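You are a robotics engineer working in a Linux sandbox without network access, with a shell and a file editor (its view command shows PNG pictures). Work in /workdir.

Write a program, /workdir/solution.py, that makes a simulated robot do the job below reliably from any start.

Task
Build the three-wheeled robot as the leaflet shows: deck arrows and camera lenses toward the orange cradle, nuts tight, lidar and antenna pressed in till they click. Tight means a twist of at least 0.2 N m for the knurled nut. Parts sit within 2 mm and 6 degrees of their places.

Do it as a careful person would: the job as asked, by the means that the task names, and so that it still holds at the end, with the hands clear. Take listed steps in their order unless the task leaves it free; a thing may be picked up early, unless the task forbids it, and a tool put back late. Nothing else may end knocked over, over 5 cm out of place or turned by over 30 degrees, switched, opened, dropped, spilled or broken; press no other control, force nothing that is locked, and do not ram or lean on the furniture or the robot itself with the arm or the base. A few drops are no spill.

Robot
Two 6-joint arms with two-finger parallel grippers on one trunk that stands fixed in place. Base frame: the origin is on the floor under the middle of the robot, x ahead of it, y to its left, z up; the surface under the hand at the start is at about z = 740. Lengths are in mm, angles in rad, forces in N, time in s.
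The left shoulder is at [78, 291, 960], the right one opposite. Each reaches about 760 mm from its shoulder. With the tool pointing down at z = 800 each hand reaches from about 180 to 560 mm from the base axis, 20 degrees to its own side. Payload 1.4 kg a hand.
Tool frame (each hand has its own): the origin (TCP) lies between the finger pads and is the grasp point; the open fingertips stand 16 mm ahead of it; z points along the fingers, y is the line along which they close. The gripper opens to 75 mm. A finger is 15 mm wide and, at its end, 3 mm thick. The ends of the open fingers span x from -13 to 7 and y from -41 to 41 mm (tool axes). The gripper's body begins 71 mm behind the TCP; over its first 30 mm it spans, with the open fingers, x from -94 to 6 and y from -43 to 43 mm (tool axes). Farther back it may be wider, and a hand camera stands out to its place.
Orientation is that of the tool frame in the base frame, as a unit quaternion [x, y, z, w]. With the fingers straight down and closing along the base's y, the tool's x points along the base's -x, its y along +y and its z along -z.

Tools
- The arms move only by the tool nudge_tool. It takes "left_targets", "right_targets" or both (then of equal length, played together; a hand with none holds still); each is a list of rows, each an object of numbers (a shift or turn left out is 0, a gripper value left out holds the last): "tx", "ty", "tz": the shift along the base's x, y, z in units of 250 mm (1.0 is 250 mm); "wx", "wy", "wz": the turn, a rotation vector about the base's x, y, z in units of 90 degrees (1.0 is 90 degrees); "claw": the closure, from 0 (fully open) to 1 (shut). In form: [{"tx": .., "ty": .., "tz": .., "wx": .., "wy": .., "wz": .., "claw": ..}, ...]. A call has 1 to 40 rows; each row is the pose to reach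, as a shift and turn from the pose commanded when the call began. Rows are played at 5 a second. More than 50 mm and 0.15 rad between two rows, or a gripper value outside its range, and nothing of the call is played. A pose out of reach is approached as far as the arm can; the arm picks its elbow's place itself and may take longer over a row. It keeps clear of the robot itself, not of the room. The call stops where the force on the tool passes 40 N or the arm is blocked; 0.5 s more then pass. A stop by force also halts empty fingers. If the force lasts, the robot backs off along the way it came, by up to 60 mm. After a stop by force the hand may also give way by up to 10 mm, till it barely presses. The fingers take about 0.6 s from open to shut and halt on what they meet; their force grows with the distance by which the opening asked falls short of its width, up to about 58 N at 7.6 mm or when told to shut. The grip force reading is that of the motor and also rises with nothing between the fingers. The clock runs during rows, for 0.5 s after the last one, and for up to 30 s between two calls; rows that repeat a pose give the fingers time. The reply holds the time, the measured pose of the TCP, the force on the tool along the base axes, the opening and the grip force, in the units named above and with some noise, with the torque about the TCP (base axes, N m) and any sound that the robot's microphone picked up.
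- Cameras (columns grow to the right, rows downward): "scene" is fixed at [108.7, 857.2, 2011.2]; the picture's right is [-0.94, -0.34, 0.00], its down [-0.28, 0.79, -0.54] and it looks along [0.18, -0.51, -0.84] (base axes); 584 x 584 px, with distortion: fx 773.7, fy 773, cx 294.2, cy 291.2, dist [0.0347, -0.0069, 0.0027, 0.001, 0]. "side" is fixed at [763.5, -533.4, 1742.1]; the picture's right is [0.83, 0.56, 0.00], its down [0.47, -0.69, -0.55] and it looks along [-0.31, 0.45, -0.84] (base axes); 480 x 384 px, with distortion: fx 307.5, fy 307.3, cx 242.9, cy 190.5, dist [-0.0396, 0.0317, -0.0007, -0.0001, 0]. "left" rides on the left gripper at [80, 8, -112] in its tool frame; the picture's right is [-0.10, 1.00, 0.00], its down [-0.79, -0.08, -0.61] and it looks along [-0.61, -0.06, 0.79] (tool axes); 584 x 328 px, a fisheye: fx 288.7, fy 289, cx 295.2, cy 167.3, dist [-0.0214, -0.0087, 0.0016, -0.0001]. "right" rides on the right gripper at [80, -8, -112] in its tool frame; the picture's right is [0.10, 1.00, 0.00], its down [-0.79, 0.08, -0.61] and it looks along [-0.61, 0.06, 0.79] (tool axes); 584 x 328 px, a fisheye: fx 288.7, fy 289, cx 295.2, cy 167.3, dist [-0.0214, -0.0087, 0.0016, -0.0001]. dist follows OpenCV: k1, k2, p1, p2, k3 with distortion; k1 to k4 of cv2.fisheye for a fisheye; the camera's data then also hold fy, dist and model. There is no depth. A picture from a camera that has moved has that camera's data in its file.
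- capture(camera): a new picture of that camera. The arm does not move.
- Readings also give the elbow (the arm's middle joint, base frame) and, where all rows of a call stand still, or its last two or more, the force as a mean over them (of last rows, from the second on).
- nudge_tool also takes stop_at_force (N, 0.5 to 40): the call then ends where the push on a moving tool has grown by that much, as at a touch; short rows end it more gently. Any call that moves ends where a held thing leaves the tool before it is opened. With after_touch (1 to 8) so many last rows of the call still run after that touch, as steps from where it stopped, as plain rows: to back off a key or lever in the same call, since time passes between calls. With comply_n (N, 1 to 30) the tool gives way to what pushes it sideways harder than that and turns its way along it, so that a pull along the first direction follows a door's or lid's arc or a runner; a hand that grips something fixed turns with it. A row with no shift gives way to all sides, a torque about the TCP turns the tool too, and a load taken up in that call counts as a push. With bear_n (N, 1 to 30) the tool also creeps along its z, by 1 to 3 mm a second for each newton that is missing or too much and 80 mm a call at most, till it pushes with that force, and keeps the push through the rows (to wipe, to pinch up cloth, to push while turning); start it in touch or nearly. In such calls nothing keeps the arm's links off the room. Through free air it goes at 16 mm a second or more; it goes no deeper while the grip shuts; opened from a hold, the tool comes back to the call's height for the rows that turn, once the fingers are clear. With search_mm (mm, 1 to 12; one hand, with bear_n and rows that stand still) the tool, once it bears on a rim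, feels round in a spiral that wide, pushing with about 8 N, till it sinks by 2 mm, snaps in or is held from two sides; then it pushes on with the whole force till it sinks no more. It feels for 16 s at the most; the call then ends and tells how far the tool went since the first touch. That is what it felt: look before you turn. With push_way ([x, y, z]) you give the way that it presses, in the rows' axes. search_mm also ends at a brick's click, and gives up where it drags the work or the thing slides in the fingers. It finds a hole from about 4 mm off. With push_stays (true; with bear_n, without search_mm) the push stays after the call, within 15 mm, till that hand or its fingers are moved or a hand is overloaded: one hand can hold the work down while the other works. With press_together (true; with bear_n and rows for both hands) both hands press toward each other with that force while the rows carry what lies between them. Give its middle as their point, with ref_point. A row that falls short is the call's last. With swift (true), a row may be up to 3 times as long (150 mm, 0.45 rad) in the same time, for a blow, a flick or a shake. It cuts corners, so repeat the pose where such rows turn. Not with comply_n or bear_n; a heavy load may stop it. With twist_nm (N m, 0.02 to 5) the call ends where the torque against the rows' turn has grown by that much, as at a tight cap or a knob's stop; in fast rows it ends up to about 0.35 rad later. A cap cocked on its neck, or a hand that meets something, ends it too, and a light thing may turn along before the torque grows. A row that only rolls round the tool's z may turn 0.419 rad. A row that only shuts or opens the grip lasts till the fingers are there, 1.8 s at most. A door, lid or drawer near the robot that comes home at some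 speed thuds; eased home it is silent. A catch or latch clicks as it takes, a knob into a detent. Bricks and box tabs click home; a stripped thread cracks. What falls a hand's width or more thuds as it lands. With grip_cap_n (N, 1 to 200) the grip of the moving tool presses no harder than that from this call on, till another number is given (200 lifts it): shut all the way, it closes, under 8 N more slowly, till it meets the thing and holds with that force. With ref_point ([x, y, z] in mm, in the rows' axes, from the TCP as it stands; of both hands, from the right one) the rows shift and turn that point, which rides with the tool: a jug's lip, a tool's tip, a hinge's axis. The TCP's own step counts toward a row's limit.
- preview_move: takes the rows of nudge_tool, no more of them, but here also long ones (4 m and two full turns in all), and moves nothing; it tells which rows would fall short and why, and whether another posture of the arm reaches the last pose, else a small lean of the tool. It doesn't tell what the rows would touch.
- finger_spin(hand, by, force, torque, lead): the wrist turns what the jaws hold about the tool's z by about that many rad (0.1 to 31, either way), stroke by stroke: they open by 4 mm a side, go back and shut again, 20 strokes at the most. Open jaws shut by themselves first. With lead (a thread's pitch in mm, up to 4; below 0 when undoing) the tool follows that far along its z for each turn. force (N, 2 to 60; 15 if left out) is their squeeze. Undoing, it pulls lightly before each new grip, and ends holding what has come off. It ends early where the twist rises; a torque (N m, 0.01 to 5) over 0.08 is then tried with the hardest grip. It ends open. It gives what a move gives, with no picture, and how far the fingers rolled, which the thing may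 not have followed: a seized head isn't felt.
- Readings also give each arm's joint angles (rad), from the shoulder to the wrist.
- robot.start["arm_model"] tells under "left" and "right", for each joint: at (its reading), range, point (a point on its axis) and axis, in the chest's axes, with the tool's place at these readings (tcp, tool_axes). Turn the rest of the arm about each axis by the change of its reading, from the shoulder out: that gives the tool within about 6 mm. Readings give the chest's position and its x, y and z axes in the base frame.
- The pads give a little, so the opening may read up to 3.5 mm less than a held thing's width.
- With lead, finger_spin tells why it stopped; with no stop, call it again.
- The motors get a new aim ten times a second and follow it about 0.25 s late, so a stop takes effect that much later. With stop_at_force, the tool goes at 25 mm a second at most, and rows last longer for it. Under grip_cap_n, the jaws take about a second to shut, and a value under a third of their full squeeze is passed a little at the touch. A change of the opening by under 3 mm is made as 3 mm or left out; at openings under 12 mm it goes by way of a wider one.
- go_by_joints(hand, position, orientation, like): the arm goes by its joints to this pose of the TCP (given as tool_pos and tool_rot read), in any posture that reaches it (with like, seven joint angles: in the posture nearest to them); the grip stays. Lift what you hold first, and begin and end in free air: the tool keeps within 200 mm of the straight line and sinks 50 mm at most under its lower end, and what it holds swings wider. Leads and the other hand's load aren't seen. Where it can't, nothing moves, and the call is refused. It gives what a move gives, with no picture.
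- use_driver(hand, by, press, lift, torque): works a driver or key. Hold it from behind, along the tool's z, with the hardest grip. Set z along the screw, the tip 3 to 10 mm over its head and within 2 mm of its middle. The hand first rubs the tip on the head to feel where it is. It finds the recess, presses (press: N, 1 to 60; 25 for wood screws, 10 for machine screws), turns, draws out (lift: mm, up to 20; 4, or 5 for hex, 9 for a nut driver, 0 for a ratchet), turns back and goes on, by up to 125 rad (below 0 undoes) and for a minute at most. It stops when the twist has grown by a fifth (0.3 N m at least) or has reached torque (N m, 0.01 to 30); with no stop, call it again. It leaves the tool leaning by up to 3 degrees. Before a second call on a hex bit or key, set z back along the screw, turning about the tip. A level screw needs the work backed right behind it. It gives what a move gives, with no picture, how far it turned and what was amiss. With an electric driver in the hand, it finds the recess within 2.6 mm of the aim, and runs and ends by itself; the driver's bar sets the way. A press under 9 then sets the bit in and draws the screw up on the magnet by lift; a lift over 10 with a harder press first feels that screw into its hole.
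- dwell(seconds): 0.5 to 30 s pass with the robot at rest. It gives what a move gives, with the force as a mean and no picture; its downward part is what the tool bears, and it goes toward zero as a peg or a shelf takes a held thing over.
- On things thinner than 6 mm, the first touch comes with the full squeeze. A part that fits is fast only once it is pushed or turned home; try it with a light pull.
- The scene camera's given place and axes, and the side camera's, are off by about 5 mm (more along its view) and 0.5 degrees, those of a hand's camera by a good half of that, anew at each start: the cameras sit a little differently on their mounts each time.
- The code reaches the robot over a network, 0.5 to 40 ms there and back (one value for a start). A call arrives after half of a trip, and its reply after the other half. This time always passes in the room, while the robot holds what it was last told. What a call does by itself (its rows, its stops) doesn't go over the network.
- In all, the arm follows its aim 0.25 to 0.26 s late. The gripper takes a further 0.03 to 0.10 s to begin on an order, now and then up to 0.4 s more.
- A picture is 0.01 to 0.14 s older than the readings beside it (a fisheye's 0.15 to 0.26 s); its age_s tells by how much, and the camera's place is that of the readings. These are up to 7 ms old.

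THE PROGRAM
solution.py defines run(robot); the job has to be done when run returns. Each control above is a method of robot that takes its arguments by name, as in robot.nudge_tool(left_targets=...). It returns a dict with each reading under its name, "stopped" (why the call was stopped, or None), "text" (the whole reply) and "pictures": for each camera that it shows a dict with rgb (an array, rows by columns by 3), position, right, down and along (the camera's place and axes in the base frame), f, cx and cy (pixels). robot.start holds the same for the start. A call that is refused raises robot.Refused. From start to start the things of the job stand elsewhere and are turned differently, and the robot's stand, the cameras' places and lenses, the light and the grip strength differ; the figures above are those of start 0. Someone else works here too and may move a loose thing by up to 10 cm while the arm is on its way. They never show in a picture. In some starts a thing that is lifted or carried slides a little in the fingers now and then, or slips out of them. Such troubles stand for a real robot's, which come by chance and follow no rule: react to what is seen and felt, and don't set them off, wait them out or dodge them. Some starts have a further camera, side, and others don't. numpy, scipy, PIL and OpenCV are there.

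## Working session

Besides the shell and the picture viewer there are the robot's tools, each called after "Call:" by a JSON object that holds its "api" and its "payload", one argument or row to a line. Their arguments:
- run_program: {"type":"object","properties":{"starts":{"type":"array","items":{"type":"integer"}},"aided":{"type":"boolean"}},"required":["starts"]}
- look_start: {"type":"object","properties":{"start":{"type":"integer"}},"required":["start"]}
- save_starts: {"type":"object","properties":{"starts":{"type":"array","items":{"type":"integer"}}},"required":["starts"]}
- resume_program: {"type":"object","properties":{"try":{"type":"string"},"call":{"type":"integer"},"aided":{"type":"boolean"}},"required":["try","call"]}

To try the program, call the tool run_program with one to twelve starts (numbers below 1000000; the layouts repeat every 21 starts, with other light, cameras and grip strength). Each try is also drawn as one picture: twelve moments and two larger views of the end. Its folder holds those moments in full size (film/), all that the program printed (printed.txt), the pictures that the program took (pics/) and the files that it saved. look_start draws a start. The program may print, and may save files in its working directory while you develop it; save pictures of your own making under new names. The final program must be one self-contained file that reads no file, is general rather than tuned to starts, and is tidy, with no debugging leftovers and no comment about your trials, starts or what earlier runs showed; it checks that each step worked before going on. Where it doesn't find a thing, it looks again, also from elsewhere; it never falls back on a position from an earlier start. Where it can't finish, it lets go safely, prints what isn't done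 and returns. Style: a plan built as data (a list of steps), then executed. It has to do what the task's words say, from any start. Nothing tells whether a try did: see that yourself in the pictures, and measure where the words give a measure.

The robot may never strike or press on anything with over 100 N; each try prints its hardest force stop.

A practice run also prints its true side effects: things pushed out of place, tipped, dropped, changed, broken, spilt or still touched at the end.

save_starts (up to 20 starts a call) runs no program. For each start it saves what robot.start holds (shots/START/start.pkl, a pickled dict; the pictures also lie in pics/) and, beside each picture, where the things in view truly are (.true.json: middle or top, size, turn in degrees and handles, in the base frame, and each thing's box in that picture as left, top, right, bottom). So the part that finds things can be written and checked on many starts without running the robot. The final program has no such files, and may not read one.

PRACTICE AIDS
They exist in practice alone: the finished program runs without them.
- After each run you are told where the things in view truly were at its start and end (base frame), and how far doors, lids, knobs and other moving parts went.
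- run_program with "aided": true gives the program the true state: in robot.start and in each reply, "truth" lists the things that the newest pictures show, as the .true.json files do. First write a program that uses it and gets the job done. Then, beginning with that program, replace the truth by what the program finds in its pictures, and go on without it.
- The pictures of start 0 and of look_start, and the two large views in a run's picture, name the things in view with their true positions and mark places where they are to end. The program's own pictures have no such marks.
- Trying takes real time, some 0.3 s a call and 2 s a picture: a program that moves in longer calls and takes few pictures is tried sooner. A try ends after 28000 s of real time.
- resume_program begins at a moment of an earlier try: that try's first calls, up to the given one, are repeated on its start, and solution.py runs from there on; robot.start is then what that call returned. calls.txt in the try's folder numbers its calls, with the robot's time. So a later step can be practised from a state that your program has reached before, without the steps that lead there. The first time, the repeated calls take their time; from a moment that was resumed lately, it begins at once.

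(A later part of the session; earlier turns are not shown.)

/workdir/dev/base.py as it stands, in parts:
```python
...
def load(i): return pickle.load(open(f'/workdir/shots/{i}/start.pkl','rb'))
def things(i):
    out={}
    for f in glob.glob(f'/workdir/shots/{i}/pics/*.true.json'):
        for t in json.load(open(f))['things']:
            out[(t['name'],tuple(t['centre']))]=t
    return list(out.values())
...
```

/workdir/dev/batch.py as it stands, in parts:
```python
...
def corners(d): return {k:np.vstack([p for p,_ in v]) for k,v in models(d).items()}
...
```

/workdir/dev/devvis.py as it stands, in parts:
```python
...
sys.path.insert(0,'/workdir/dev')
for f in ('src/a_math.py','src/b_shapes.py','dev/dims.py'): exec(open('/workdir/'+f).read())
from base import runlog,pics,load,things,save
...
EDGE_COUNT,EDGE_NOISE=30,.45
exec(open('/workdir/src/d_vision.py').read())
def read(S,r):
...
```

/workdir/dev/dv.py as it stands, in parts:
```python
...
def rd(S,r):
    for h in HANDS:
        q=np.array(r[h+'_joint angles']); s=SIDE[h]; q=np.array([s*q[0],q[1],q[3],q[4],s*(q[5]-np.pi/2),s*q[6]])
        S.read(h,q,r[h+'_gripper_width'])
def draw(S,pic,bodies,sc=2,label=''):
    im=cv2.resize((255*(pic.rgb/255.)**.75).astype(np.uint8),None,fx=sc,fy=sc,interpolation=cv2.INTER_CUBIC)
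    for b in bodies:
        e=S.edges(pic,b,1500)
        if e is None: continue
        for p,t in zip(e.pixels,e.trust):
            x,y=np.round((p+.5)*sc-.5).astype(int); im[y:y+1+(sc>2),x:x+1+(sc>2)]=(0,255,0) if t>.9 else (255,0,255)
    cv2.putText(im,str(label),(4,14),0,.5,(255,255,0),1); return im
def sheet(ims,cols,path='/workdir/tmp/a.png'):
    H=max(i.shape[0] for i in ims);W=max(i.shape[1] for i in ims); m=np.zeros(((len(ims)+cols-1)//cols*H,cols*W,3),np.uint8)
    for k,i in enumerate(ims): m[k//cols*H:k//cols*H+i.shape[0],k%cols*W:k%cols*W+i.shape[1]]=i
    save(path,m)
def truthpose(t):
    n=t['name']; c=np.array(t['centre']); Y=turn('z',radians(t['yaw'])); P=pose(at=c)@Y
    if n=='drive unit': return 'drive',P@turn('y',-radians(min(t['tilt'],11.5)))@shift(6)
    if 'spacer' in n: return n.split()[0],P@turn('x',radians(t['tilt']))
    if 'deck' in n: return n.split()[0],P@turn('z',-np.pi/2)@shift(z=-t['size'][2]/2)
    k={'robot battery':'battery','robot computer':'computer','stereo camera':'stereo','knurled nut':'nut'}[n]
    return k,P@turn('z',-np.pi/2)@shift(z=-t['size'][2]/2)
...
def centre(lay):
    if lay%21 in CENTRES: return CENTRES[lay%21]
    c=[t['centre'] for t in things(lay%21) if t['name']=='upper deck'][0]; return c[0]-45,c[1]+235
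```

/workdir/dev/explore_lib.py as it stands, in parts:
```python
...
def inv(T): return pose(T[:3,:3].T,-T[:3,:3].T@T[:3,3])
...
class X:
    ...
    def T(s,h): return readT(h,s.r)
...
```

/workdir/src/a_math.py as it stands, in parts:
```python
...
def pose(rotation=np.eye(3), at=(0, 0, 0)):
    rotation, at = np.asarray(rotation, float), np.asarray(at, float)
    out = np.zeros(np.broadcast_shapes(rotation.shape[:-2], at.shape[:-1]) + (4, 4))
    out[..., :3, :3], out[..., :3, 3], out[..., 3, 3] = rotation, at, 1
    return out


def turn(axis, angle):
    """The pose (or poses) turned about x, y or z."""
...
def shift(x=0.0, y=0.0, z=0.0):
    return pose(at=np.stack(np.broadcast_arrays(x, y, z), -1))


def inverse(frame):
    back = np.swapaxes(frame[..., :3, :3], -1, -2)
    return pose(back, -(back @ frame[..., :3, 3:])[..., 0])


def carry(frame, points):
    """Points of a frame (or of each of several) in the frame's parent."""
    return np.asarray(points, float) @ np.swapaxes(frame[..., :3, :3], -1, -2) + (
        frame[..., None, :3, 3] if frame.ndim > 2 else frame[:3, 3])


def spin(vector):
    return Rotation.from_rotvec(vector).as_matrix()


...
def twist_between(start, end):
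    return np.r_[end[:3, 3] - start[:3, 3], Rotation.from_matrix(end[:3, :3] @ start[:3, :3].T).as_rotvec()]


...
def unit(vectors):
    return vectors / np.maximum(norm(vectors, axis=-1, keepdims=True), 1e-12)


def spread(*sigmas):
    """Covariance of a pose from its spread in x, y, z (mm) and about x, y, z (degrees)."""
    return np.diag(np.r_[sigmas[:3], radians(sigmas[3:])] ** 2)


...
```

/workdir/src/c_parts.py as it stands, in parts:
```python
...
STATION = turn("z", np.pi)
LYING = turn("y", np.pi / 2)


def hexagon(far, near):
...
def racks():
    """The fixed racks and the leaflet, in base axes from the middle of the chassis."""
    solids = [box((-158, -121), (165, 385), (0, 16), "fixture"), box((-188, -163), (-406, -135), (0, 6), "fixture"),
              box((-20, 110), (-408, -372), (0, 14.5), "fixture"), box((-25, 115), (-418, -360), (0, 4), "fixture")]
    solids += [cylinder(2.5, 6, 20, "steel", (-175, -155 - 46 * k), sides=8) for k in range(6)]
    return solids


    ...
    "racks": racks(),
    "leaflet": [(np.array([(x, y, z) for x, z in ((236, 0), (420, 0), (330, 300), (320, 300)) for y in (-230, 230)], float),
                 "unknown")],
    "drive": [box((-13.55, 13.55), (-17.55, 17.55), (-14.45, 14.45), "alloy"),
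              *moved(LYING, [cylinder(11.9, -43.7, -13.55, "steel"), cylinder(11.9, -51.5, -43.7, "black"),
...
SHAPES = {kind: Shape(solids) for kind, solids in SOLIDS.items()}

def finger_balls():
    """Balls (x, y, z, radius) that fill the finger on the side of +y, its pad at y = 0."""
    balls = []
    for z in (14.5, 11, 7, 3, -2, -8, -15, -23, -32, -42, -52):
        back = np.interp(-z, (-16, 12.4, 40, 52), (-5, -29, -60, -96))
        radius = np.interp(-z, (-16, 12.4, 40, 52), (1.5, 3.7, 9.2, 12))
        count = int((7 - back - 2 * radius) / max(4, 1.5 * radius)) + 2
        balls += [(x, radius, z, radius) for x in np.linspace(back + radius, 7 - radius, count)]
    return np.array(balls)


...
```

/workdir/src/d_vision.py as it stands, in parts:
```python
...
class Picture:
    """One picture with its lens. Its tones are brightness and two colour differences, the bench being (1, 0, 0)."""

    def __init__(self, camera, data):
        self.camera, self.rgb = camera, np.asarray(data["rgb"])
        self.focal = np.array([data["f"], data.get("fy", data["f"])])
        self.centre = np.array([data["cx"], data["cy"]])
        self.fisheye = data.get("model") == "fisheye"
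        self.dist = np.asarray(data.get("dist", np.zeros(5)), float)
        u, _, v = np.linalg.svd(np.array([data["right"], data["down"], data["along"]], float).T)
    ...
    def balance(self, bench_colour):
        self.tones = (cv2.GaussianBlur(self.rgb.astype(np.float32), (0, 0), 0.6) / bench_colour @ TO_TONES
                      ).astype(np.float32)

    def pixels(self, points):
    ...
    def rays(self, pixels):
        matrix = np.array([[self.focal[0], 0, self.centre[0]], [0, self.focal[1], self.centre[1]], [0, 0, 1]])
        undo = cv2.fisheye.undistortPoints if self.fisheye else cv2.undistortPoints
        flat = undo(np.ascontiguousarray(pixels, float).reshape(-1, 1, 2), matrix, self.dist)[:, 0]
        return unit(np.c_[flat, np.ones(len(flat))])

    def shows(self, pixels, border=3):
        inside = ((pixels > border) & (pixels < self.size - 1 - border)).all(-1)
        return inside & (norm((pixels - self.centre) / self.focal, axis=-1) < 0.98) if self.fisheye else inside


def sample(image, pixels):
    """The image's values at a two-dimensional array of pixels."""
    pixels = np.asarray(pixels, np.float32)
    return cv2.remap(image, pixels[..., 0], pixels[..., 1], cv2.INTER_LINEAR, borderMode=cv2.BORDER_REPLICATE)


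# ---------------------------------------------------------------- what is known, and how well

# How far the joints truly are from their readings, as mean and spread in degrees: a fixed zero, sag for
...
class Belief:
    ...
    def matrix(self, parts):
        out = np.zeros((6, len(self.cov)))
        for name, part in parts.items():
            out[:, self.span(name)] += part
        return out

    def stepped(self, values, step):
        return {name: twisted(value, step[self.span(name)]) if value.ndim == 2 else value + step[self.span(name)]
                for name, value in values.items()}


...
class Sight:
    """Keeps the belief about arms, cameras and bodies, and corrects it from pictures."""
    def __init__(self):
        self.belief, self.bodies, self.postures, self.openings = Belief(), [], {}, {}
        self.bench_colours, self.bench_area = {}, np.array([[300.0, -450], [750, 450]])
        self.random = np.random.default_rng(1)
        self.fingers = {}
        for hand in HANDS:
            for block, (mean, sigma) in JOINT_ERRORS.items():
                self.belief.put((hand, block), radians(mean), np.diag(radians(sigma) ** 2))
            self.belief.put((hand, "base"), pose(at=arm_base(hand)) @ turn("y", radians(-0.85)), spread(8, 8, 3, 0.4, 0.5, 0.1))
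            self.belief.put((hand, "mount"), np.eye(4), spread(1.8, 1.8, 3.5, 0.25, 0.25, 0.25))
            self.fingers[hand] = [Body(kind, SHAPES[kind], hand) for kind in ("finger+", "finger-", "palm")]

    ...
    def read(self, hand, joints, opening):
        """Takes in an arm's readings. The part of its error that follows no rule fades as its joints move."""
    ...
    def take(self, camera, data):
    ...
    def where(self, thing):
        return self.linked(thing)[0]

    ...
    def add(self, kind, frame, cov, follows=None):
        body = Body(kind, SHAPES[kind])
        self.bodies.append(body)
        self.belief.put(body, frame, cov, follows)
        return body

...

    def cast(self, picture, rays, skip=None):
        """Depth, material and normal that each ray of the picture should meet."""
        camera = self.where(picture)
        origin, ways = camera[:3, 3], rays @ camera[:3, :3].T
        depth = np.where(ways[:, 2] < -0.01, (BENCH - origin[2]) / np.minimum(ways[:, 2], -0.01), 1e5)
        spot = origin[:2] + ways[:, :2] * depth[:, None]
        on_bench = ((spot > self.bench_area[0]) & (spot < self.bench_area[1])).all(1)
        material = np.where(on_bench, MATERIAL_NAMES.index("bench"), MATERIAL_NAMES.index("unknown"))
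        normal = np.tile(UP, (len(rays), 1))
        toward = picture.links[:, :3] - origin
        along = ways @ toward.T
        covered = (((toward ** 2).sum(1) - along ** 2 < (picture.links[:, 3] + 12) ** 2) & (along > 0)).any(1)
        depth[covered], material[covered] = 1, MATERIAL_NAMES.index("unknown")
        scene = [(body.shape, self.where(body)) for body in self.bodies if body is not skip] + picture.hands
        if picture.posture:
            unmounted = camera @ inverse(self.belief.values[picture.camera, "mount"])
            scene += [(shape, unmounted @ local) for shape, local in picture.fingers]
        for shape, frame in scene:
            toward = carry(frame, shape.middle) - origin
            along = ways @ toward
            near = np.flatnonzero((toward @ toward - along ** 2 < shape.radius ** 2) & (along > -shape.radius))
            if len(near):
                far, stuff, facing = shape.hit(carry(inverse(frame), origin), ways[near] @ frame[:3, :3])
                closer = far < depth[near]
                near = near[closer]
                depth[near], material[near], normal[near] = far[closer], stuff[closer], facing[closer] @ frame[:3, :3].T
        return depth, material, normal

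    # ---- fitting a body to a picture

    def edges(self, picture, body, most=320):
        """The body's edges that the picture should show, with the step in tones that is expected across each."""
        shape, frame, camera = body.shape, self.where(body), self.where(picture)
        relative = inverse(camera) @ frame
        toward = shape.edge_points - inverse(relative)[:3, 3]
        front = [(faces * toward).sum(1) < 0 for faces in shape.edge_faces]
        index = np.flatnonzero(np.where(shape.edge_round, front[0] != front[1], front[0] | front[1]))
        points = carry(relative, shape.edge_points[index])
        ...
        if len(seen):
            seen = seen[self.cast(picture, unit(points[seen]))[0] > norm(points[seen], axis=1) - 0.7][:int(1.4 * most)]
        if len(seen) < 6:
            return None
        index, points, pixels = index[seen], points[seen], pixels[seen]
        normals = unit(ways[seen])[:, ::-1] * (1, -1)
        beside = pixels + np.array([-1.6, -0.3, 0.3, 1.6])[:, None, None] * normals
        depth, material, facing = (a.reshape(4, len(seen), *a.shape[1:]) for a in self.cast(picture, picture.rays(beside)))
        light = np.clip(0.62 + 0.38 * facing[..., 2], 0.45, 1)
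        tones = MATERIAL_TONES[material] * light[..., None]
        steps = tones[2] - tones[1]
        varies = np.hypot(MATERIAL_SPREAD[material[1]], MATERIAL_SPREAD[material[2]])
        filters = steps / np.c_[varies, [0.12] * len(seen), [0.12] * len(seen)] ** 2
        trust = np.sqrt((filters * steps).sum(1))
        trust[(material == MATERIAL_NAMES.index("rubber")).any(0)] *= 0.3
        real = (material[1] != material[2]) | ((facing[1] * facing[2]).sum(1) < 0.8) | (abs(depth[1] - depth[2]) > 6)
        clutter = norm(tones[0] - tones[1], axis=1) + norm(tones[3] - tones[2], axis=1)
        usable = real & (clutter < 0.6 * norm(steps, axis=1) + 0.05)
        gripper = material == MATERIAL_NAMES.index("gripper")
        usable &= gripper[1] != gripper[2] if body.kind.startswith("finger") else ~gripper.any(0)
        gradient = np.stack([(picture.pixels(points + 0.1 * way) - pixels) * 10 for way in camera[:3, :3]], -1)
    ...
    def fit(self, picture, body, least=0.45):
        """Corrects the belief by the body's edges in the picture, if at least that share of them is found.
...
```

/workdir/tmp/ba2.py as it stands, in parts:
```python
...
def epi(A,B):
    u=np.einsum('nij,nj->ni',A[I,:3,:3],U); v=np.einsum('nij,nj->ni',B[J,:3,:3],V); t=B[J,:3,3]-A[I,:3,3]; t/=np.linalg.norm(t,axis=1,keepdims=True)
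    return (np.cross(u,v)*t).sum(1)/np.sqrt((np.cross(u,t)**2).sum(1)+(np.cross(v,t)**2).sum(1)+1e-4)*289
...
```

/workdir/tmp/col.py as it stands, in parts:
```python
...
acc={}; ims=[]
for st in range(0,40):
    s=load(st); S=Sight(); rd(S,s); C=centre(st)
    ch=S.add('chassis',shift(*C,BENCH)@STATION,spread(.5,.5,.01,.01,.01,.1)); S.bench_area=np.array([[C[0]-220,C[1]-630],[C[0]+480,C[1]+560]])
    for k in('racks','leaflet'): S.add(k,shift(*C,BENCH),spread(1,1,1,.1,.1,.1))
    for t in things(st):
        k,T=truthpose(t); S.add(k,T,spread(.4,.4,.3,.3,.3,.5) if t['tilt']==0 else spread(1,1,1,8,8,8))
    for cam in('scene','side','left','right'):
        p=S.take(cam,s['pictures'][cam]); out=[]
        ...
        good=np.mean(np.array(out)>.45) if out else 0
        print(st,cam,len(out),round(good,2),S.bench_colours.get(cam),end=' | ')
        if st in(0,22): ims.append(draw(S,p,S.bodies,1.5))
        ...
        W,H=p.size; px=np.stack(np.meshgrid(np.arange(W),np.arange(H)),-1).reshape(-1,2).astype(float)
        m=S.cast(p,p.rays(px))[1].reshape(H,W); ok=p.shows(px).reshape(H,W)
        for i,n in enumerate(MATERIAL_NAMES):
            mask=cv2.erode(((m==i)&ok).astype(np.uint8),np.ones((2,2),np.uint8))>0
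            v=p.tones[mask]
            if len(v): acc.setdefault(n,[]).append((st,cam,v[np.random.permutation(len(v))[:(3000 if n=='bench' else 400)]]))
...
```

View /workdir/tmp/a.png

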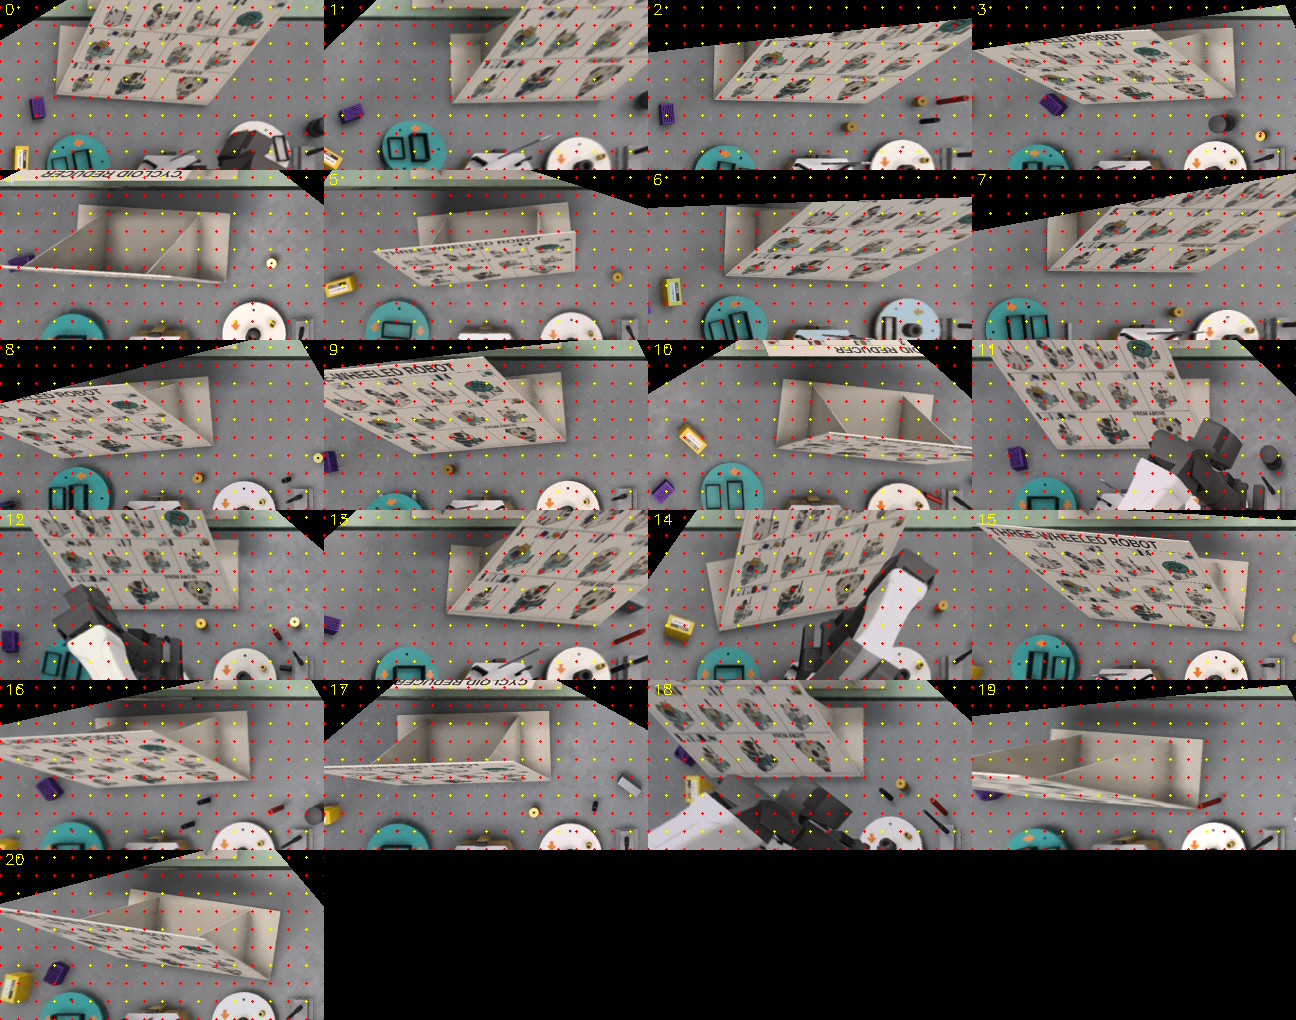

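```bash
cd /workdir && cat > tmp/lf2.py <<'E'
exec(open('/workdir/dev/dv.py').read())
cams=pickle.load(open('/workdir/tmp/fixedcams.pkl','rb'))
def ray(cam,u,v):
    p=Picture(cam,load(0)['pictures'][cam]); T=cams[0,cam]; return T[:3,3],T[:3,:3]@p.rays(np.array([[(u+.5)/1.5-.5,(v+.5)/1.5-.5]]))[0]
def ground(cam,u,v,z=742): o,d=ray(cam,u,v); return o+d*(z-o[2])/d[2]
a,b=ground('scene',176,499),ground('scene',326,272); print(a,b,norm(a-b),ground('scene',47,451),ground('side',1298-876,383),ground('side',1366-876,444))
n=unit(a-b); o,d=ray('scene',207,100); t=o+d*((b-o)@n)/(d@n); print(t-b,norm(t-b),np.degrees(np.arctan2(norm((t-b)[:2]),(t-b)[2])))
o,d=ray('side',1479-876,232); t=o+d*((a-o)@n)/(d@n); print(t-a,norm(t-a))
print([ (np.array(load(i)['pictures']['scene']['position']).round(),round(load(i)['pictures']['scene']['f'])) for i in range(0,21,2)])
E
python tmp/lf2.py
```

```text
[681.89 274.13 742.  ] [ 649.9  -137.37  742.  ] 412.7386003450718 [871.82 264.77 742.  ] [ 657.86 -134.74  742.  ] [ 848.7  -172.49  742.  ]
[143.68 -11.17 263.21] 300.0814169611824 28.70258624002779
[152.72 -11.88 264.79] 305.9028706244646
[(array([ 109.,  857., 2011.]), 774), (array([ 580.,  766., 1495.]), 500), (array([1096., -574., 1520.]), 427), (array([ 620.,  889., 1511.]), 528), (array([ 791., -868., 1892.]), 657), (array([1256.,  590., 1856.]), 623), (array([ -19., -693., 2013.]), 656), (array([-253.,  712., 1951.]), 766), (array([  856., -1004.,  1745.]), 664), (array([ -255., -1346.,  1947.]), 780), (array([ 957., -686., 1508.]), 455)]
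```

```bash
cd /workdir && python - <<'E'
s=open('tmp/col.py').read()
s=s.replace("for st in range(0,40)","for st in range(0,40,2)").replace("for k in('racks','leaflet')","for k in('racks',)").replace("for cam in('scene','side','left','right')","for cam in('scene','left','right')")
s=s.replace("m=S.cast(p,p.rays(px))[1].reshape(H,W)","_,m,nr=S.cast(p,p.rays(px)); m=m.reshape(H,W); nz=nr[:,2].reshape(H,W)")
s=s.replace("v=p.tones[mask]","v=np.c_[p.tones[mask],nz[mask]]").replace("print(st,cam","(st,cam").replace(",end=' | ')",")").replace("    print()\n","")
s=s.replace("np.ones((2,2),np.uint8)","np.ones((3,3),np.uint8)")
open('tmp/col.py','w').write(s)
E
cat > tmp/col2.py <<'E'
import pickle,numpy as np
np.set_printoptions(precision=2,suppress=True,linewidth=200)
acc=pickle.load(open('/workdir/tmp/col.pkl','rb'))
for n,L in acc.items():
    V=np.vstack([l[2] for l in L]); print(f'{n:8s}',end=' ')
    for lo,hi in((.75,1.1),(.3,.75),(-.3,.3)):
        v=V[(V[:,3]>lo)&(V[:,3]<hi)]
        if len(v)<30: print(' '*45,end='|'); continue
        f=np.c_[np.log(v[:,0]+.08),v[:,1:3]/(v[:,:1]+.15)]; sd=(np.percentile(f,84,axis=0)-np.percentile(f,16,axis=0))/2
        print(np.median(v[:,:3],0),sd,end=' | ')
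    print()
E
python tmp/col.py && python tmp/col2.py
```

```text
unknown  [0.81 0.01 0.02] [0.51 0.03 0.06] |                                              |[0.53 0.01 0.01] [0.63 0.01 0.02] | 
bench    [0.98 0.   0.  ] [0.12 0.01 0.01] |                                              |                                             |
fixture  [1.13 0.01 0.01] [0.15 0.   0.  ] |                                              |[0.64 0.01 0.  ] [0.26 0.01 0.01] | 
black    [0.46 0.01 0.01] [0.21 0.01 0.02] | [0.29 0.   0.  ] [0.27 0.01 0.01] | [ 0.21 -0.   -0.01] [0.37 0.1  0.06] | 
dark     [0.55 0.01 0.  ] [0.17 0.01 0.01] |                                              |[0.33 0.01 0.01] [0.19 0.02 0.03] | 
hole     [0.22 0.01 0.02] [0.62 0.02 0.04] |                                              |                                             |
gripper                                               |                                             |[0.33 0.01 0.01] [0.14 0.01 0.01] | 
steel    [1.19 0.02 0.01] [0.3  0.01 0.01] | [0.71 0.01 0.  ] [0.36 0.01 0.01] | [0.68 0.01 0.  ] [0.27 0.01 0.01] | 
alloy    [1.39 0.02 0.01] [0.18 0.01 0.01] |                                              |[ 0.57 -0.   -0.01] [0.32 0.01 0.01] | 
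plate    [1.49 0.03 0.02] [0.17 0.01 0.01] |                                              |[1.05 0.03 0.03] [0.12 0.01 0.01] | 
white    [1.69 0.04 0.05] [0.09 0.01 0.02] |                                              |[1.16 0.03 0.04] [0.13 0.01 0.01] | 
wood                                                  |                                             |[0.43 0.06 0.13] [0.25 0.02 0.04] | 
teal     [ 0.95 -0.33 -0.16] [0.12 0.06 0.03] |                                              |[ 0.64 -0.22 -0.1 ] [0.22 0.05 0.03] | 
orange   [1.07 0.36 0.4 ] [0.18 0.11 0.11] |                                              |[0.52 0.26 0.27] [0.24 0.07 0.08] | 
red      [0.71 0.48 0.29] [0.16 0.06 0.04] | [0.62 0.48 0.29] [0.24 0.05 0.03] | [0.3  0.24 0.14] [0.15 0.1  0.06] | 
brass    [1.16 0.15 0.42] [0.27 0.06 0.08] |                                              |[0.48 0.08 0.23] [0.35 0.03 0.06] | 
yellow   [1.32 0.17 0.62] [0.06 0.06 0.08] |                                              |[0.68 0.13 0.45] [0.18 0.02 0.06] | 
purple   [ 0.69  0.14 -0.22] [0.2  0.01 0.02] |                                              |[ 0.34  0.07 -0.13] [0.2  0.03 0.04] | 
blue                                                  |                                             |[ 0.34 -0.08 -0.18] [0.15 0.06 0.1 ] | 
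rubber   [ 0.39 -0.01 -0.04] [0.23 0.06 0.13] | [ 0.31 -0.   -0.02] [0.25 0.04 0.09] | [ 0.24 -0.01 -0.03] [0.29 0.06 0.15] | 
fins     [ 0.53  0.11 -0.2 ] [0.21 0.02 0.03] |                                              |[ 0.47  0.11 -0.2 ] [0.16 0.02 0.03] | 
label    [1.55 0.03 0.05] [0.26 0.02 0.03] |                                              |                                             |
```

```bash
cd /workdir && python - <<'E'
s=open('src/b_shapes.py').read()
a=s.index('# Colour seen from above'); b=s.index('def prism(')
s=s[:a]+'''# Tones of a face that looks up (brightness and two colour differences, the bench being 1, 0, 0), then
# how much its brightness and its hue vary.
MATERIALS = {
    "unknown": (0.85, 0.01, 0.02, 0.6, 0.08), "bench": (1, 0, 0, 0.13, 0.016), "shadow": (0.62, 0, 0, 0.3, 0.018),
    "fixture": (1.13, 0.01, 0.01, 0.22, 0.016), "black": (0.44, 0.01, 0.01, 0.35, 0.025),
    "dark": (0.58, 0.01, 0.01, 0.25, 0.02), "hole": (0.25, 0.01, 0.02, 0.65, 0.06),
    "gripper": (0.55, 0.01, 0.01, 0.3, 0.02), "steel": (1.2, 0.02, 0.01, 0.38, 0.02),
    "alloy": (1.35, 0.02, 0.01, 0.28, 0.02), "plate": (1.55, 0.03, 0.02, 0.2, 0.02),
    "white": (1.72, 0.04, 0.05, 0.14, 0.02), "paper": (1.55, 0.07, 0.1, 0.28, 0.025),
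    "wood": (0.86, 0.1, 0.21, 0.28, 0.04), "teal": (0.97, -0.33, -0.16, 0.16, 0.06),
    "orange": (1.07, 0.38, 0.42, 0.25, 0.1), "red": (0.66, 0.46, 0.27, 0.22, 0.1),
    "brass": (1.12, 0.15, 0.41, 0.33, 0.07), "yellow": (1.34, 0.19, 0.68, 0.18, 0.08),
    "purple": (0.69, 0.13, -0.22, 0.22, 0.04), "fins": (0.58, 0.12, -0.22, 0.25, 0.04),
    "blue": (0.68, -0.13, -0.29, 0.2, 0.09), "rubber": (0.42, -0.01, -0.04, 0.3, 0.08),
    "label": (1.55, 0.03, 0.05, 0.35, 0.05),
}
MATERIAL = {name: index for index, name in enumerate(MATERIALS)}
MATERIAL_TABLE = np.array(list(MATERIALS.values()), np.float32)
TO_TONES = np.array([[1 / 3, 1 / 3, 1 / 3], [0.6, -0.6, 0], [0.3, 0.3, -0.6]]).T


def lit(material, upness):
    """Tones of a material on a face whose normal has this upward part."""
    light = np.clip(0.5 + 0.5 * upness, 0.42, 1).astype(np.float32)
    return MATERIAL_TABLE[material, :3] * light[..., None] ** np.array([1, 0.7, 0.7], np.float32)


def shades(tones):
    """Tones as the log of the brightness and a hue that hardly depends on it."""
    return np.concatenate([np.log(tones[..., :1] + 0.08), tones[..., 1:] / (tones[..., :1] + 0.15)], -1)


def likeness(seen, expected, material):
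    """Log likelihood of the shades seen where a material should show the expected ones."""
    bright, hue = MATERIAL_TABLE[material, 3], MATERIAL_TABLE[material, 4]
    miss = (seen - expected) ** 2
    return -np.log(bright * hue * hue) - 3.5 * np.log1p((miss[..., 0] / bright ** 2 + (miss[..., 1] + miss[..., 2]) / hue ** 2) / 4)


'''+s[b:]
s=s.replace('MATERIAL_NAMES.index(material)','MATERIAL[material]')
s=s.replace('''        self.skin, self.skin_normals = points[outer], normals[face][outer]
        self.skin_materials, self.skin_area = materials[face][outer], areas.sum() * outer.mean()
''','''        points, face = points[outer], face[outer]
        share = np.bincount(materials[face])[materials[face]] / len(face)
        order = np.argsort(random.exponential(size=len(face)) * np.sqrt(share))[:len(face) // 8]
        self.skin, self.skin_normals, self.skin_materials = points[order], normals[face[order]], materials[face[order]]
        self.skin_areas = share[order] / np.bincount(self.skin_materials)[self.skin_materials] * len(order) * (
            areas.sum() * outer.mean())
''')
s=s.replace('''    def _cover(self, faces, count=6000):
''','''    def _cover(self, faces, count=9000):
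        """Scatters points over the outside, more densely on the scarcer materials. Any first few are a fair sample."""
''')
open('src/b_shapes.py','w').write(s)

s=open('src/d_vision.py').read()
import re
s=re.sub(r'MATERIAL_NAMES\.index\(("\w+")\)',r'MATERIAL[\1]',s)
s=s.replace('''        light = np.clip(0.62 + 0.38 * facing[..., 2], 0.45, 1)
        tones = MATERIAL_TONES[material] * light[..., None]
''','''        tones = lit(material, facing[..., 2])
''')
s=s.replace('''        varies = np.hypot(MATERIAL_SPREAD[material[1]], MATERIAL_SPREAD[material[2]])
''','''        varies = np.hypot(*(MATERIAL_TABLE[material[1:3], 3] * tones[1:3, :, 0] + 0.05))
''')
s=s.replace('''        self.bench_colours, self.bench_area = {}, np.array([[300.0, -450], [750, 450]])
''','''        self.bench_colours, self.station = {}, shift(470, 0, BENCH)
''')
s=s.replace('''        spot = origin[:2] + ways[:, :2] * depth[:, None]
        on_bench = ((spot > self.bench_area[0]) & (spot < self.bench_area[1])).all(1)
        material = np.where(on_bench, MATERIAL["bench"], MATERIAL["unknown"])
''','''        material = np.where(self.on_bench(origin + ways * depth[:, None]), MATERIAL["bench"], MATERIAL["unknown"])
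''')
s=s.replace('''    def cast(self, picture, rays, skip=None):''','''    def on_bench(self, points, margin=5):
        spot = carry(inverse(self.station), points)[..., :2]
        return ((spot > BENCH_AREA[0] + margin) & (spot < BENCH_AREA[1] - margin)).all(-1)

    def cast(self, picture, rays, skip=None):''')
s=s.replace('''    def stepped(self, values, step):''','''    def observe(self, matrix, surprise, noise):
        """Takes in a measurement of a linear map of the error."""
        cross = self.cov @ matrix.T
        gain = cross @ np.linalg.inv(matrix @ cross + noise)
        self.values = self.stepped(self.values, gain @ surprise)
        self.cov -= gain @ cross.T

    def stepped(self, values, step):''')
s=s.replace('''        self.tones = (cv2.GaussianBlur(self.rgb.astype(np.float32), (0, 0), 0.6) / bench_colour @ TO_TONES
                      ).astype(np.float32)
''','''        smooth = cv2.GaussianBlur(self.rgb.astype(np.float32), (0, 0), 0.6)
        self.tones = (smooth / bench_colour @ TO_TONES).astype(np.float32)
''')
s=s.replace('''    """One picture with its lens. Its tones are brightness and two colour differences, the bench being (1, 0, 0)."""''','''    """One picture with its lens, and with what the arms hid from it."""''')
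s=s.replace('''    # ---- fitting a body to a picture
''','''    def presence(self, picture, body):
        """How much better the picture's colours agree with the body than with its absence, and over how many pixels."""
        shape, frame, camera = body.shape, self.where(body), self.where(picture)
        relative = inverse(camera) @ frame
        points = carry(relative, shape.skin)
        rays, depth, pixels = unit(points), norm(points, axis=1), picture.pixels(points)
        facing = -(shape.skin_normals @ relative[:3, :3].T * rays).sum(1)
        seen = np.flatnonzero((facing > 0.1) & picture.shows(pixels))
        if len(seen):
            seen = seen[self.cast(picture, rays[seen])[0] > depth[seen] - 2]
        if not len(seen):
            return 0.0, 0.0
        found = shades(sample(picture.tones, pixels[None, seen])[0])
        _, behind, normal = self.cast(picture, rays[seen], body)
        material = shape.skin_materials[seen]
        gain = (likeness(found, shades(lit(material, shape.skin_normals[seen] @ frame[2, :3])), material)
                - explained(found, shades(lit(behind, normal[:, 2])), behind))
        area = shape.skin_areas[seen] / len(shape.skin) * facing[seen] * (picture.focal[0] / depth[seen]) ** 2
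        return np.clip(gain, -3, 3) @ area / area.sum(), area.sum()

    # ---- fitting a body to a picture
''')
s=s.replace('''# ---------------------------------------------------------------- what is known, and how well
''','''def explained(seen, expected, material):
    """Like likeness, but a face may also lie in shadow."""
    dimmed = expected - np.array([0.45, 0, 0], np.float32)
    shadow = np.where(np.isin(material, (MATERIAL["bench"], MATERIAL["fixture"])), MATERIAL["shadow"], material)
    return np.maximum(likeness(seen, expected, material), likeness(seen, dimmed, shadow) - 1)


# ---------------------------------------------------------------- what is known, and how well
''')
open('src/d_vision.py','w').write(s)

s=open('src/c_parts.py').read()
a=s.index('    "leaflet": ['); b=s.index('    "drive": [')
s=s[:a]+'''    "leaflet": [box((0, 192), (-210, 210), (0, 3), "paper"),
                *moved(turn("y", radians(29.5)), [box((0, 3), (-210, 210), (1, 303), "paper")]),
                (np.array([(x, y, z) for x, z in ((6, 3), (190, 3), (125, 210)) for y in (-140, 140)], float), "unknown")],
'''+s[b:]
s=s.replace('''LYING = turn("y", np.pi / 2)
''','''LYING = turn("y", np.pi / 2)
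BENCH_AREA = np.array([(-235, -620), (465, 615)])
''')
s=s.replace('"""The fixed racks and the leaflet, in base axes from the middle of the chassis."""','"""The racks on the bench, from the middle of the chassis, whose orange cradle points along -x."""')
open('src/c_parts.py','w').write(s)
E
cat > src/e_search.py <<'E'
# ---------------------------------------------------------------- finding bodies

class Canvas:
    """A picture, with how well the bodies known so far explain each of its pixels."""

    def __init__(self, sight, picture):
        self.picture, self.shades = picture, shades(picture.tones)
        self.grid = np.stack(np.meshgrid(*(np.arange(0.5, n, 2) for n in picture.size)), -1)
        self.rays = picture.rays(self.grid)
        self.shown = picture.shows(self.grid)
        self.layers = np.dstack([self.shades, np.zeros(self.shades.shape[:2], np.float32)])
        self.depth = np.zeros(self.shown.shape, np.float32)
        self.bench = np.zeros(self.shown.shape, bool)
        self.paint(sight)

    def paint(self, sight, body=None):
        """Works out what to expect, all over or round one body."""
        self.camera = sight.where(self.picture)
        low, high = np.zeros(2, int), np.array(self.shown.shape[::-1])
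        if body:
            pixels = self.picture.pixels(carry(inverse(self.camera) @ sight.where(body), body.shape.edge_points)) / 2
            low, high = np.maximum(low, pixels.min(0).astype(int) - 4), np.minimum(high, pixels.max(0).astype(int) + 5)
        if (high <= low).any():
            return
        part, full = np.s_[low[1]:high[1], low[0]:high[0]], np.s_[2 * low[1]:2 * high[1], 2 * low[0]:2 * high[0]]
        rays = self.rays.reshape(*self.shown.shape, 3)[part]
        depth, material, normal = sight.cast(self.picture, rays.reshape(-1, 3))
        depth, material = depth.reshape(rays.shape[:2]), material.reshape(rays.shape[:2])
        self.depth[part] = cv2.erode(depth.astype(np.float32), np.ones((3, 3))) * self.shown[part]
        self.bench[part] = (material != MATERIAL["unknown"]) & (material != MATERIAL["gripper"])
        seen = self.shades[full]
        expected = np.dstack([shades(lit(material, normal[:, 2].reshape(depth.shape))), material]).astype(np.float32)
        expected = np.pad(expected.repeat(2, 0).repeat(2, 1), ((2, 2), (2, 2), (0, 0)), "edge")
        beside = [expected[i:i + seen.shape[0], j:j + seen.shape[1]] for i, j in ((2, 2), (0, 0), (0, 4), (4, 0), (4, 4))]
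        best = explained(seen, beside[0][..., :3], beside[0][..., 3].astype(int))
        for other in beside[1:]:
            differs = abs(other - beside[0]).max(2) > 0.1
            best[differs] = np.maximum(best[differs], explained(seen[differs], other[differs, :3], other[differs, 3].astype(int)))
        self.layers[full + (3,)] = best

    def clues(self, material):
        """Rays (in the base frame) of the pixels that look like this material and are not explained, with weights."""
        layers = self.layers[:2 * self.shown.shape[0]:2, :2 * self.shown.shape[1]:2]
        best = np.max([likeness(layers[..., :3], shades(lit(material, np.array(upness))), material) for upness in (0.0, 1.0)], 0)
        gain = np.clip(best - layers[..., 3] - 1, 0, 3) * (self.bench & (self.depth > 60))
        index = np.flatnonzero(gain)
        return self.rays[index] @ self.camera[:3, :3].T, gain.ravel()[index] * self.depth.ravel()[index] / self.picture.focal[0]

    def gains(self, shape, frames, count):
        """For each pose of the shape, the gain in log likelihood over the pixels that it would cover, and their number."""
        relative = (inverse(self.camera) @ frames).astype(np.float32)
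        out = np.zeros((2, len(frames)))
        middles = relative[:, :3, :3] @ shape.middle + relative[:, :3, 3]
        reach = 1.3 * shape.radius * self.picture.focal[0] / norm(middles, axis=1)
        near = np.flatnonzero(self.picture.shows(self.picture.pixels(middles), -reach[:, None], False))
        if len(near):
            turned = np.swapaxes(relative[near, :3, :3], 1, 2)
            points = shape.skin[:count].astype(np.float32) @ turned + relative[near, None, :3, 3]
            depth, pixels = norm(points, axis=2), self.picture.pixels(points)
            facing = -(shape.skin_normals[:count].astype(np.float32) @ turned * points).sum(2) / depth
            free = cv2.remap(self.depth, *np.moveaxis(pixels / 2 - 0.25, 2, 0).astype(np.float32), cv2.INTER_NEAREST)
            area = np.maximum(facing, 0) * (free > depth - 12) * (self.picture.focal[0] / depth) ** 2
            area *= shape.skin_areas[:count] / count
            seen, material = sample(self.layers, pixels), shape.skin_materials[:count]
            expected = shades(lit(material, frames[near, 2, :3] @ shape.skin_normals[:count].T))
            gain = np.clip(likeness(seen[..., :3], expected, material) - seen[..., 3], -3, 3)
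            out[:, near] = (gain * area).sum(1), area.sum(1)
        return out


class Search:
    """Looks for bodies in several pictures at once, by trying poses against the colours that are still unexplained."""

    def __init__(self, sight, pictures):
        self.sight, self.random = sight, sight.random
        self.canvases = [Canvas(sight, picture) for picture in pictures]

    def merit(self, kind, frames, count):
        """Gain of each pose, in which a tilt or a place above the bench counts a little against it, and gain per pixel."""
        gain, area = sum(canvas.gains(SHAPES[kind], frames, count) for canvas in self.canvases)
        lift = self.lift(kind, frames)
        tilt = np.arccos(np.clip(frames[:, 2, :3] @ KINDS[kind].stances[:, 2, :3].T, -1, 1)).min(1)
        doubt = 0.02 * np.minimum(lift, 4) + 0.002 * lift + 0.05 * (tilt / KINDS[kind].tilts) ** 2
        inside = self.sight.on_bench(frames[:, :3, 3], -30)
        return np.where(inside, gain - abs(gain) * doubt, -np.inf), gain / np.maximum(area, 1)

    @staticmethod
    def lift(kind, frames):
        return (frames[:, 2, :3] @ SHAPES[kind].corners.T).min(1) + frames[:, 2, 3] - BENCH

    def guesses(self, kind, count, stances):
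        """Poses that put a point of the body's telltale material on an unexplained pixel of that colour."""
        shape, material = SHAPES[kind], MATERIAL[KINDS[kind].telltale]
        clues = [canvas.clues(material) for canvas in self.canvases]
        weights = np.concatenate([weight for _, weight in clues]).astype(float)
        if not len(weights):
            return np.zeros((0, 4, 4))
        pick = self.random.choice(len(weights), count, p=weights / weights.sum())
        ways = np.vstack([way for way, _ in clues])[pick]
        origins = np.repeat([canvas.camera[:3, 3] for canvas in self.canvases], [len(way) for way, _ in clues], 0)[pick]
        frames = turn("z", self.random.uniform(0, 2 * np.pi, count)) @ self.random.choice(stances, count)
        raised = self.random.exponential(8 if len(stances) < 4 else 30, count) * (self.random.random(count) < 0.3)
        frames[:, 2, 3] = KINDS[kind].raised * raised - self.lift(kind, frames)
        choices = self.random.choice(np.flatnonzero(shape.skin_materials == material), (count, 4))
        facing = np.einsum("nij,nkj,ni->nk", frames[:, :3, :3], shape.skin_normals[choices], ways)
        points = np.einsum("nij,nj->ni", frames[:, :3, :3], shape.skin[choices[np.arange(count), facing.argmin(1)]])
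        run = (frames[:, 2, 3] + points[:, 2] - origins[:, 2]) / np.minimum(ways[:, 2], -0.05)
        frames[:, :2, 3] = (origins + ways * run[:, None] - points)[:, :2]
        return frames

    def shaken(self, kind, frames, size, count):
        """So many poses near each of these, the first being the pose itself."""
        shape, known = SHAPES[kind], KINDS[kind]
        sigma = np.array([shape.radius, shape.radius, 25 * known.raised, 5 * known.tilts, 5 * known.tilts, 1.5]) * size
        twists = self.random.normal(size=(len(frames), count, 6)) * sigma * (self.random.random((len(frames), count, 6)) < 0.6)
        twists[:, 0] = 0
        twists, frames = twists.reshape(-1, 6), frames.repeat(count, 0)
        out = self.turned(kind, frames, spin(twists[:, 3:]))
        out[:, :3, 3] += twists[:, :3]
        lift = self.lift(kind, out)
        out[:, 2, 3] -= np.where((lift < 0) | (self.random.random(len(out)) < 0.2) & twists.any(1), lift, 0)
        return out

    @staticmethod
    def turned(kind, frames, rotations):
        middle = SHAPES[kind].middle
        turned = rotations @ frames[..., :3, :3]
        return pose(turned, frames[..., :3, 3] + (frames[..., :3, :3] - turned) @ middle)

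    def refined(self, kind, frames, rounds):
        for keep, size, count in rounds:
            tried = self.shaken(kind, frames[:keep], size, 28)
            merit = self.merit(kind, tried, count)[0].reshape(-1, 28)
            frames = tried.reshape(-1, 28, 4, 4)[np.arange(len(merit)), merit.argmax(1)][np.argsort(-merit.max(1))]
        return frames

    def best(self, kind, tumbled=False):
        """The likeliest pose of one more body of this kind, with its gain in all and per pixel."""
        known = KINDS[kind]
        frames = self.guesses(kind, 1200, np.concatenate([known.stances, TUMBLES]) if tumbled else known.stances)
        if not len(frames):
            return None, 0, 0
        frames, chosen = frames[np.argsort(-self.merit(kind, frames, 48)[0])[:300]], []
        for frame in frames:
            if sum(norm(frame[:3, 3] - other[:3, 3]) < SHAPES[kind].radius for other in chosen) < 4:
                chosen.append(frame)
        frames = self.refined(kind, np.array(chosen), [(16, 0.25, 64), (12, 0.15, 96), (6, 0.1, 128), (3, 0.05, 200)])
        around = self.turned(kind, frames[:1], turn("z", np.arange(90) * np.pi / 45)[:, :3, :3])
        merit = self.merit(kind, around, 400)[0]
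        peaks = np.where((merit >= np.roll(merit, 1)) & (merit >= np.roll(merit, -1)), merit, -np.inf)
        frames = np.concatenate([frames[:2], around[np.argsort(-peaks)[:3]]])
        frames = self.refined(kind, frames, [(5, 0.06, 300), (4, 0.04, 400), (2, 0.025, 400), (2, 0.015, 400)])
        return frames[0], *(value[0] for value in self.merit(kind, frames[:1], 600))

    def find(self, kind, tumbled=False):
        """Adds the likeliest body of this kind to the belief and fits it; None if there is no likely one."""
        frame, gain, per_pixel = self.best(kind, tumbled)
        if gain < 40 or per_pixel < 0.35:
            return None
        known, size = KINDS[kind], 2 + SHAPES[kind].radius / 40
        tilt = np.degrees(known.tilts)
        body = self.sight.add(kind, frame, spread(size, size, 0.1 + 3 * known.raised, tilt, tilt, 4))
        for canvas in sorted(self.canvases, key=lambda canvas: -canvas.gains(body.shape, frame[None], 100)[1, 0]):
            if self.sight.presence(canvas.picture, body)[0] > 0:
                self.sight.fit(canvas.picture, body)
        for canvas in self.canvases:
            canvas.paint(self.sight, body)
        return body


E
python - <<'E'
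s=open('/workdir/src/d_vision.py').read()
s=s.replace('''    def shows(self, pixels, border=3):
        inside = ((pixels > border) & (pixels < self.size - 1 - border)).all(-1)
        return inside & (norm((pixels - self.centre) / self.focal, axis=-1) < 0.98) if self.fisheye else inside
''','''    def shows(self, pixels, border=3, vignette=True):
        inside = ((pixels > border) & (pixels < self.size - 1 - border)).all(-1)
        if self.fisheye and vignette:
            inside &= norm((pixels - self.centre) / self.focal, axis=-1) < 0.98
        return inside
''')
open('/workdir/src/d_vision.py','w').write(s)
s=open('/workdir/src/c_parts.py').read()
s=s.replace('''

def finger_balls():''','''
UPRIGHT = np.eye(4)[None]
TUMBLES = np.concatenate([turn("x", radians([90, 180, 270])), turn("y", radians([90, 270]))])
ROUND = turn("z", np.arange(24) * np.pi / 12)
HALF_TURNS = turn("z", np.array([0, np.pi]))
ROUND_BOTH_WAYS = np.concatenate([ROUND, ROUND @ turn("x", np.pi)])


@dataclass
class Kind:
    """What the bodies of one shape have in common."""
    name: str
    telltale: str
    stances: np.ndarray
    turns: np.ndarray
    tilts: float = radians(2)
    raised: float = 1.0


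KINDS = {
    "chassis": Kind("chassis", "plate", UPRIGHT, UPRIGHT, radians(0.01), 0),
    "leaflet": Kind("leaflet", "paper", UPRIGHT, UPRIGHT, radians(0.01), 0),
    "lower": Kind("lower deck", "teal", UPRIGHT, UPRIGHT, radians(6)),
    "upper": Kind("upper deck", "white", UPRIGHT, UPRIGHT, radians(6)),
    "battery": Kind("battery", "yellow", UPRIGHT, HALF_TURNS),
    "computer": Kind("computer", "fins", UPRIGHT, HALF_TURNS),
    "drive": Kind("drive unit", "rubber", turn("y", radians([-11.3, 0])), UPRIGHT, radians(12)),
    "lidar": Kind("lidar", "dark", UPRIGHT, ROUND),
    "antenna": Kind("antenna", "black", np.array([np.eye(4), turn("y", radians(91))]), ROUND),
    "long": Kind("long spacer", "red", np.array([np.eye(4), LYING]), ROUND_BOTH_WAYS, radians(6)),
    "nut": Kind("nut", "brass", UPRIGHT, ROUND),
    "stereo": Kind("stereo camera", "alloy", UPRIGHT, UPRIGHT),
    "short": Kind("short spacer", "black", np.array([np.eye(4), LYING]), ROUND_BOTH_WAYS, radians(6)),
}


def finger_balls():''')
open('/workdir/src/c_parts.py','w').write(s)
E
cat > tmp/f1.py <<'E'
exec(open('/workdir/dev/dv.py').read())
st=int(sys.argv[1]); s=load(st); S=Sight(); rd(S,s); C=centre(st)
t=time.time(); P=[S.take(c,s['pictures'][c]) for c in('scene','left','right')]
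for p in P:
    F=Search(S,[p]); T,g,pp=F.best('chassis'); print(p.camera,T[:3,3],np.degrees(np.arctan2(T[1,0],T[0,0])),g,pp,C,time.time()-t)
ch=S.add('chassis',shift(*C,BENCH)@STATION,spread(.5,.5,.01,.01,.01,.1)); S.station=shift(*C,BENCH); S.add('racks',shift(*C,BENCH),spread(1,1,1,.1,.1,.1))
for p in P: S.fit(p,ch)
F=Search(S,P); print(time.time()-t)
TT=[truthpose(x) for x in things(st)]
for k,n in(('leaflet',1),('lower',1),('upper',1),('battery',1),('computer',1),('drive',3),('lidar',1),('antenna',1),('long',3),('nut',3),('stereo',1),('short',3)):
    for i in range(n):
        b=F.find(k)
        if b is None: print(k,'none'); continue
        T=S.where(b); d=[twist_between(x,T) for kk,x in TT if kk==k]
        print(k,T[:3,3],np.array([S.presence(p,b) for p in P]).T.round(1).tolist(),min(d,key=lambda d:norm(d[:3]))*np.r_[1,1,1,[57.3]*3] if d else '',round(time.time()-t,1))
sheet([draw(S,p,S.bodies,1.2) for p in P[:2]],2)
E
python tmp/f1.py 0
```

```text
scene [745.13 213.46 740.01] 19.04345397921122 4870.294456387575 0.6420186386867309 (425, -20) 0.2830231189727783
left [422.67  -9.01 740.02] 59.87797201766262 18913.40317998413 1.688058283226758 (425, -20) 0.4792747497558594
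right [434.21 -17.44 740.02] 157.4056191989503 2930.762460337898 0.48168956754752623 (425, -20) 0.6633315086364746
1.415027379989624
leaflet [666.62  68.15 740.62] [[2.5, 0.0, 2.1], [27723.6, 0.0, 1404.7]]  1.8
lower [482.82 220.51 745.86] [[2.6, 2.2, 2.2], [5918.6, 6949.6, 1393.1]] [ 1.82 -0.49 -5.64  3.59  1.57 58.23] 2.2
upper [ 522.72 -272.25  750.52] [[2.7, 1.8, 0.9], [268.1, 2438.1, 524.6]] [ -1.28   0.75  -1.48   7.44   3.99 120.71] 2.6
battery [494.8  381.38 740.36] [[1.6, 2.0, 3.0], [1431.2, 1514.5, 70.0]] [  -0.2    -0.62    0.36    1.2     0.42 -179.86] 2.8
computer [642.56 327.62 736.76] [[2.9, 0.0, 2.4], [563.2, 0.0, 137.4]] [   0.56   -2.38   -3.24   -0.13   -1.43 -179.99] 3.1
drive [275.08 475.43 765.72] [[1.1, 1.4, 0.0], [1211.0, 1074.2, 0.0]] [-0.1  -1.4   3.58  4.2   1.68  1.57] 3.4
drive [251.25 296.31 770.54] [[0.5, 1.0, 0.0], [1162.9, 832.9, 0.0]] [  0.77  -0.71  -0.66   3.36 -18.36  -0.08] 3.8
drive [356.69 487.62 762.31] [[1.0, 0.9, 0.0], [1235.8, 1368.3, 0.0]] [ 0.1  -1.25  0.17  0.47 -0.58 -0.1 ] 4.2
lidar [ 585.29 -436.25  738.76] [[1.0, 1.1, 0.0], [401.1, 305.5, 0.0]]  4.6
antenna [293.72 -41.31 739.28] [[1.8, 1.8, 1.1], [115.8, 300.5, 179.5]]  5.0
long [293.1  -40.86 766.08] [[2.8, 2.9, 2.7], [137.0, 296.3, 127.6]] [  0.1    1.14   1.08  -1.06   2.16 149.56] 5.4
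long [ 346.81 -332.52  764.22] [[3.0, 2.7, 2.9], [36.3, 152.5, 293.1]] [ 0.81  0.48 -0.78 -0.21 -0.84 68.66] 5.7
long [ 238.51 -256.19  770.71] [[0.0, 2.7, 2.9], [0.0, 191.8, 313.0]] [  0.51   1.81  -0.29   0.73  -0.04 -78.89] 5.9
nut [ 436.58 -498.41  738.84] [[3.0, 2.9, 3.0], [104.0, 74.7, 299.7]] [ -58.42    5.59   -0.66    0.99   -2.05 -127.22] 6.2
nut [ 332.   -527.    738.64] [[3.0, 0.0, 3.0], [103.4, 0.0, 377.2]] [ 1.    0.   -0.86 -1.84 -1.01 45.59] 6.4
nut [ 496.25 -504.7   738.7 ] [[3.0, 2.8, 3.0], [103.1, 70.4, 125.4]] [   1.25   -0.7    -0.8     2.38   -2.94 -139.4 ] 6.7
stereo [708.08 121.44 752.75] [[1.2, 0.0, 1.7], [150.0, 0.0, 69.5]] [ 375.08  521.44   12.75   -2.21    3.05 -120.79] 7.0
short [ 389.55 -490.96  753.08] [[1.7, 0.9, 1.5], [75.9, 68.1, 196.3]] [  0.55   0.04  -1.92  -2.24  -0.06 128.24] 7.3
short [302.24 -82.42 754.17] [[2.2, 1.2, 1.5], [20.5, 64.2, 135.4]] [  0.24   1.58  -0.83   6.19   0.92 -13.92] 7.7
short [ 378.43 -234.69  753.75] [[0.0, 0.6, 1.2], [0.0, 126.5, 174.0]] [ 0.43  1.31 -1.25  1.65 -2.33 44.83] 8.1
```

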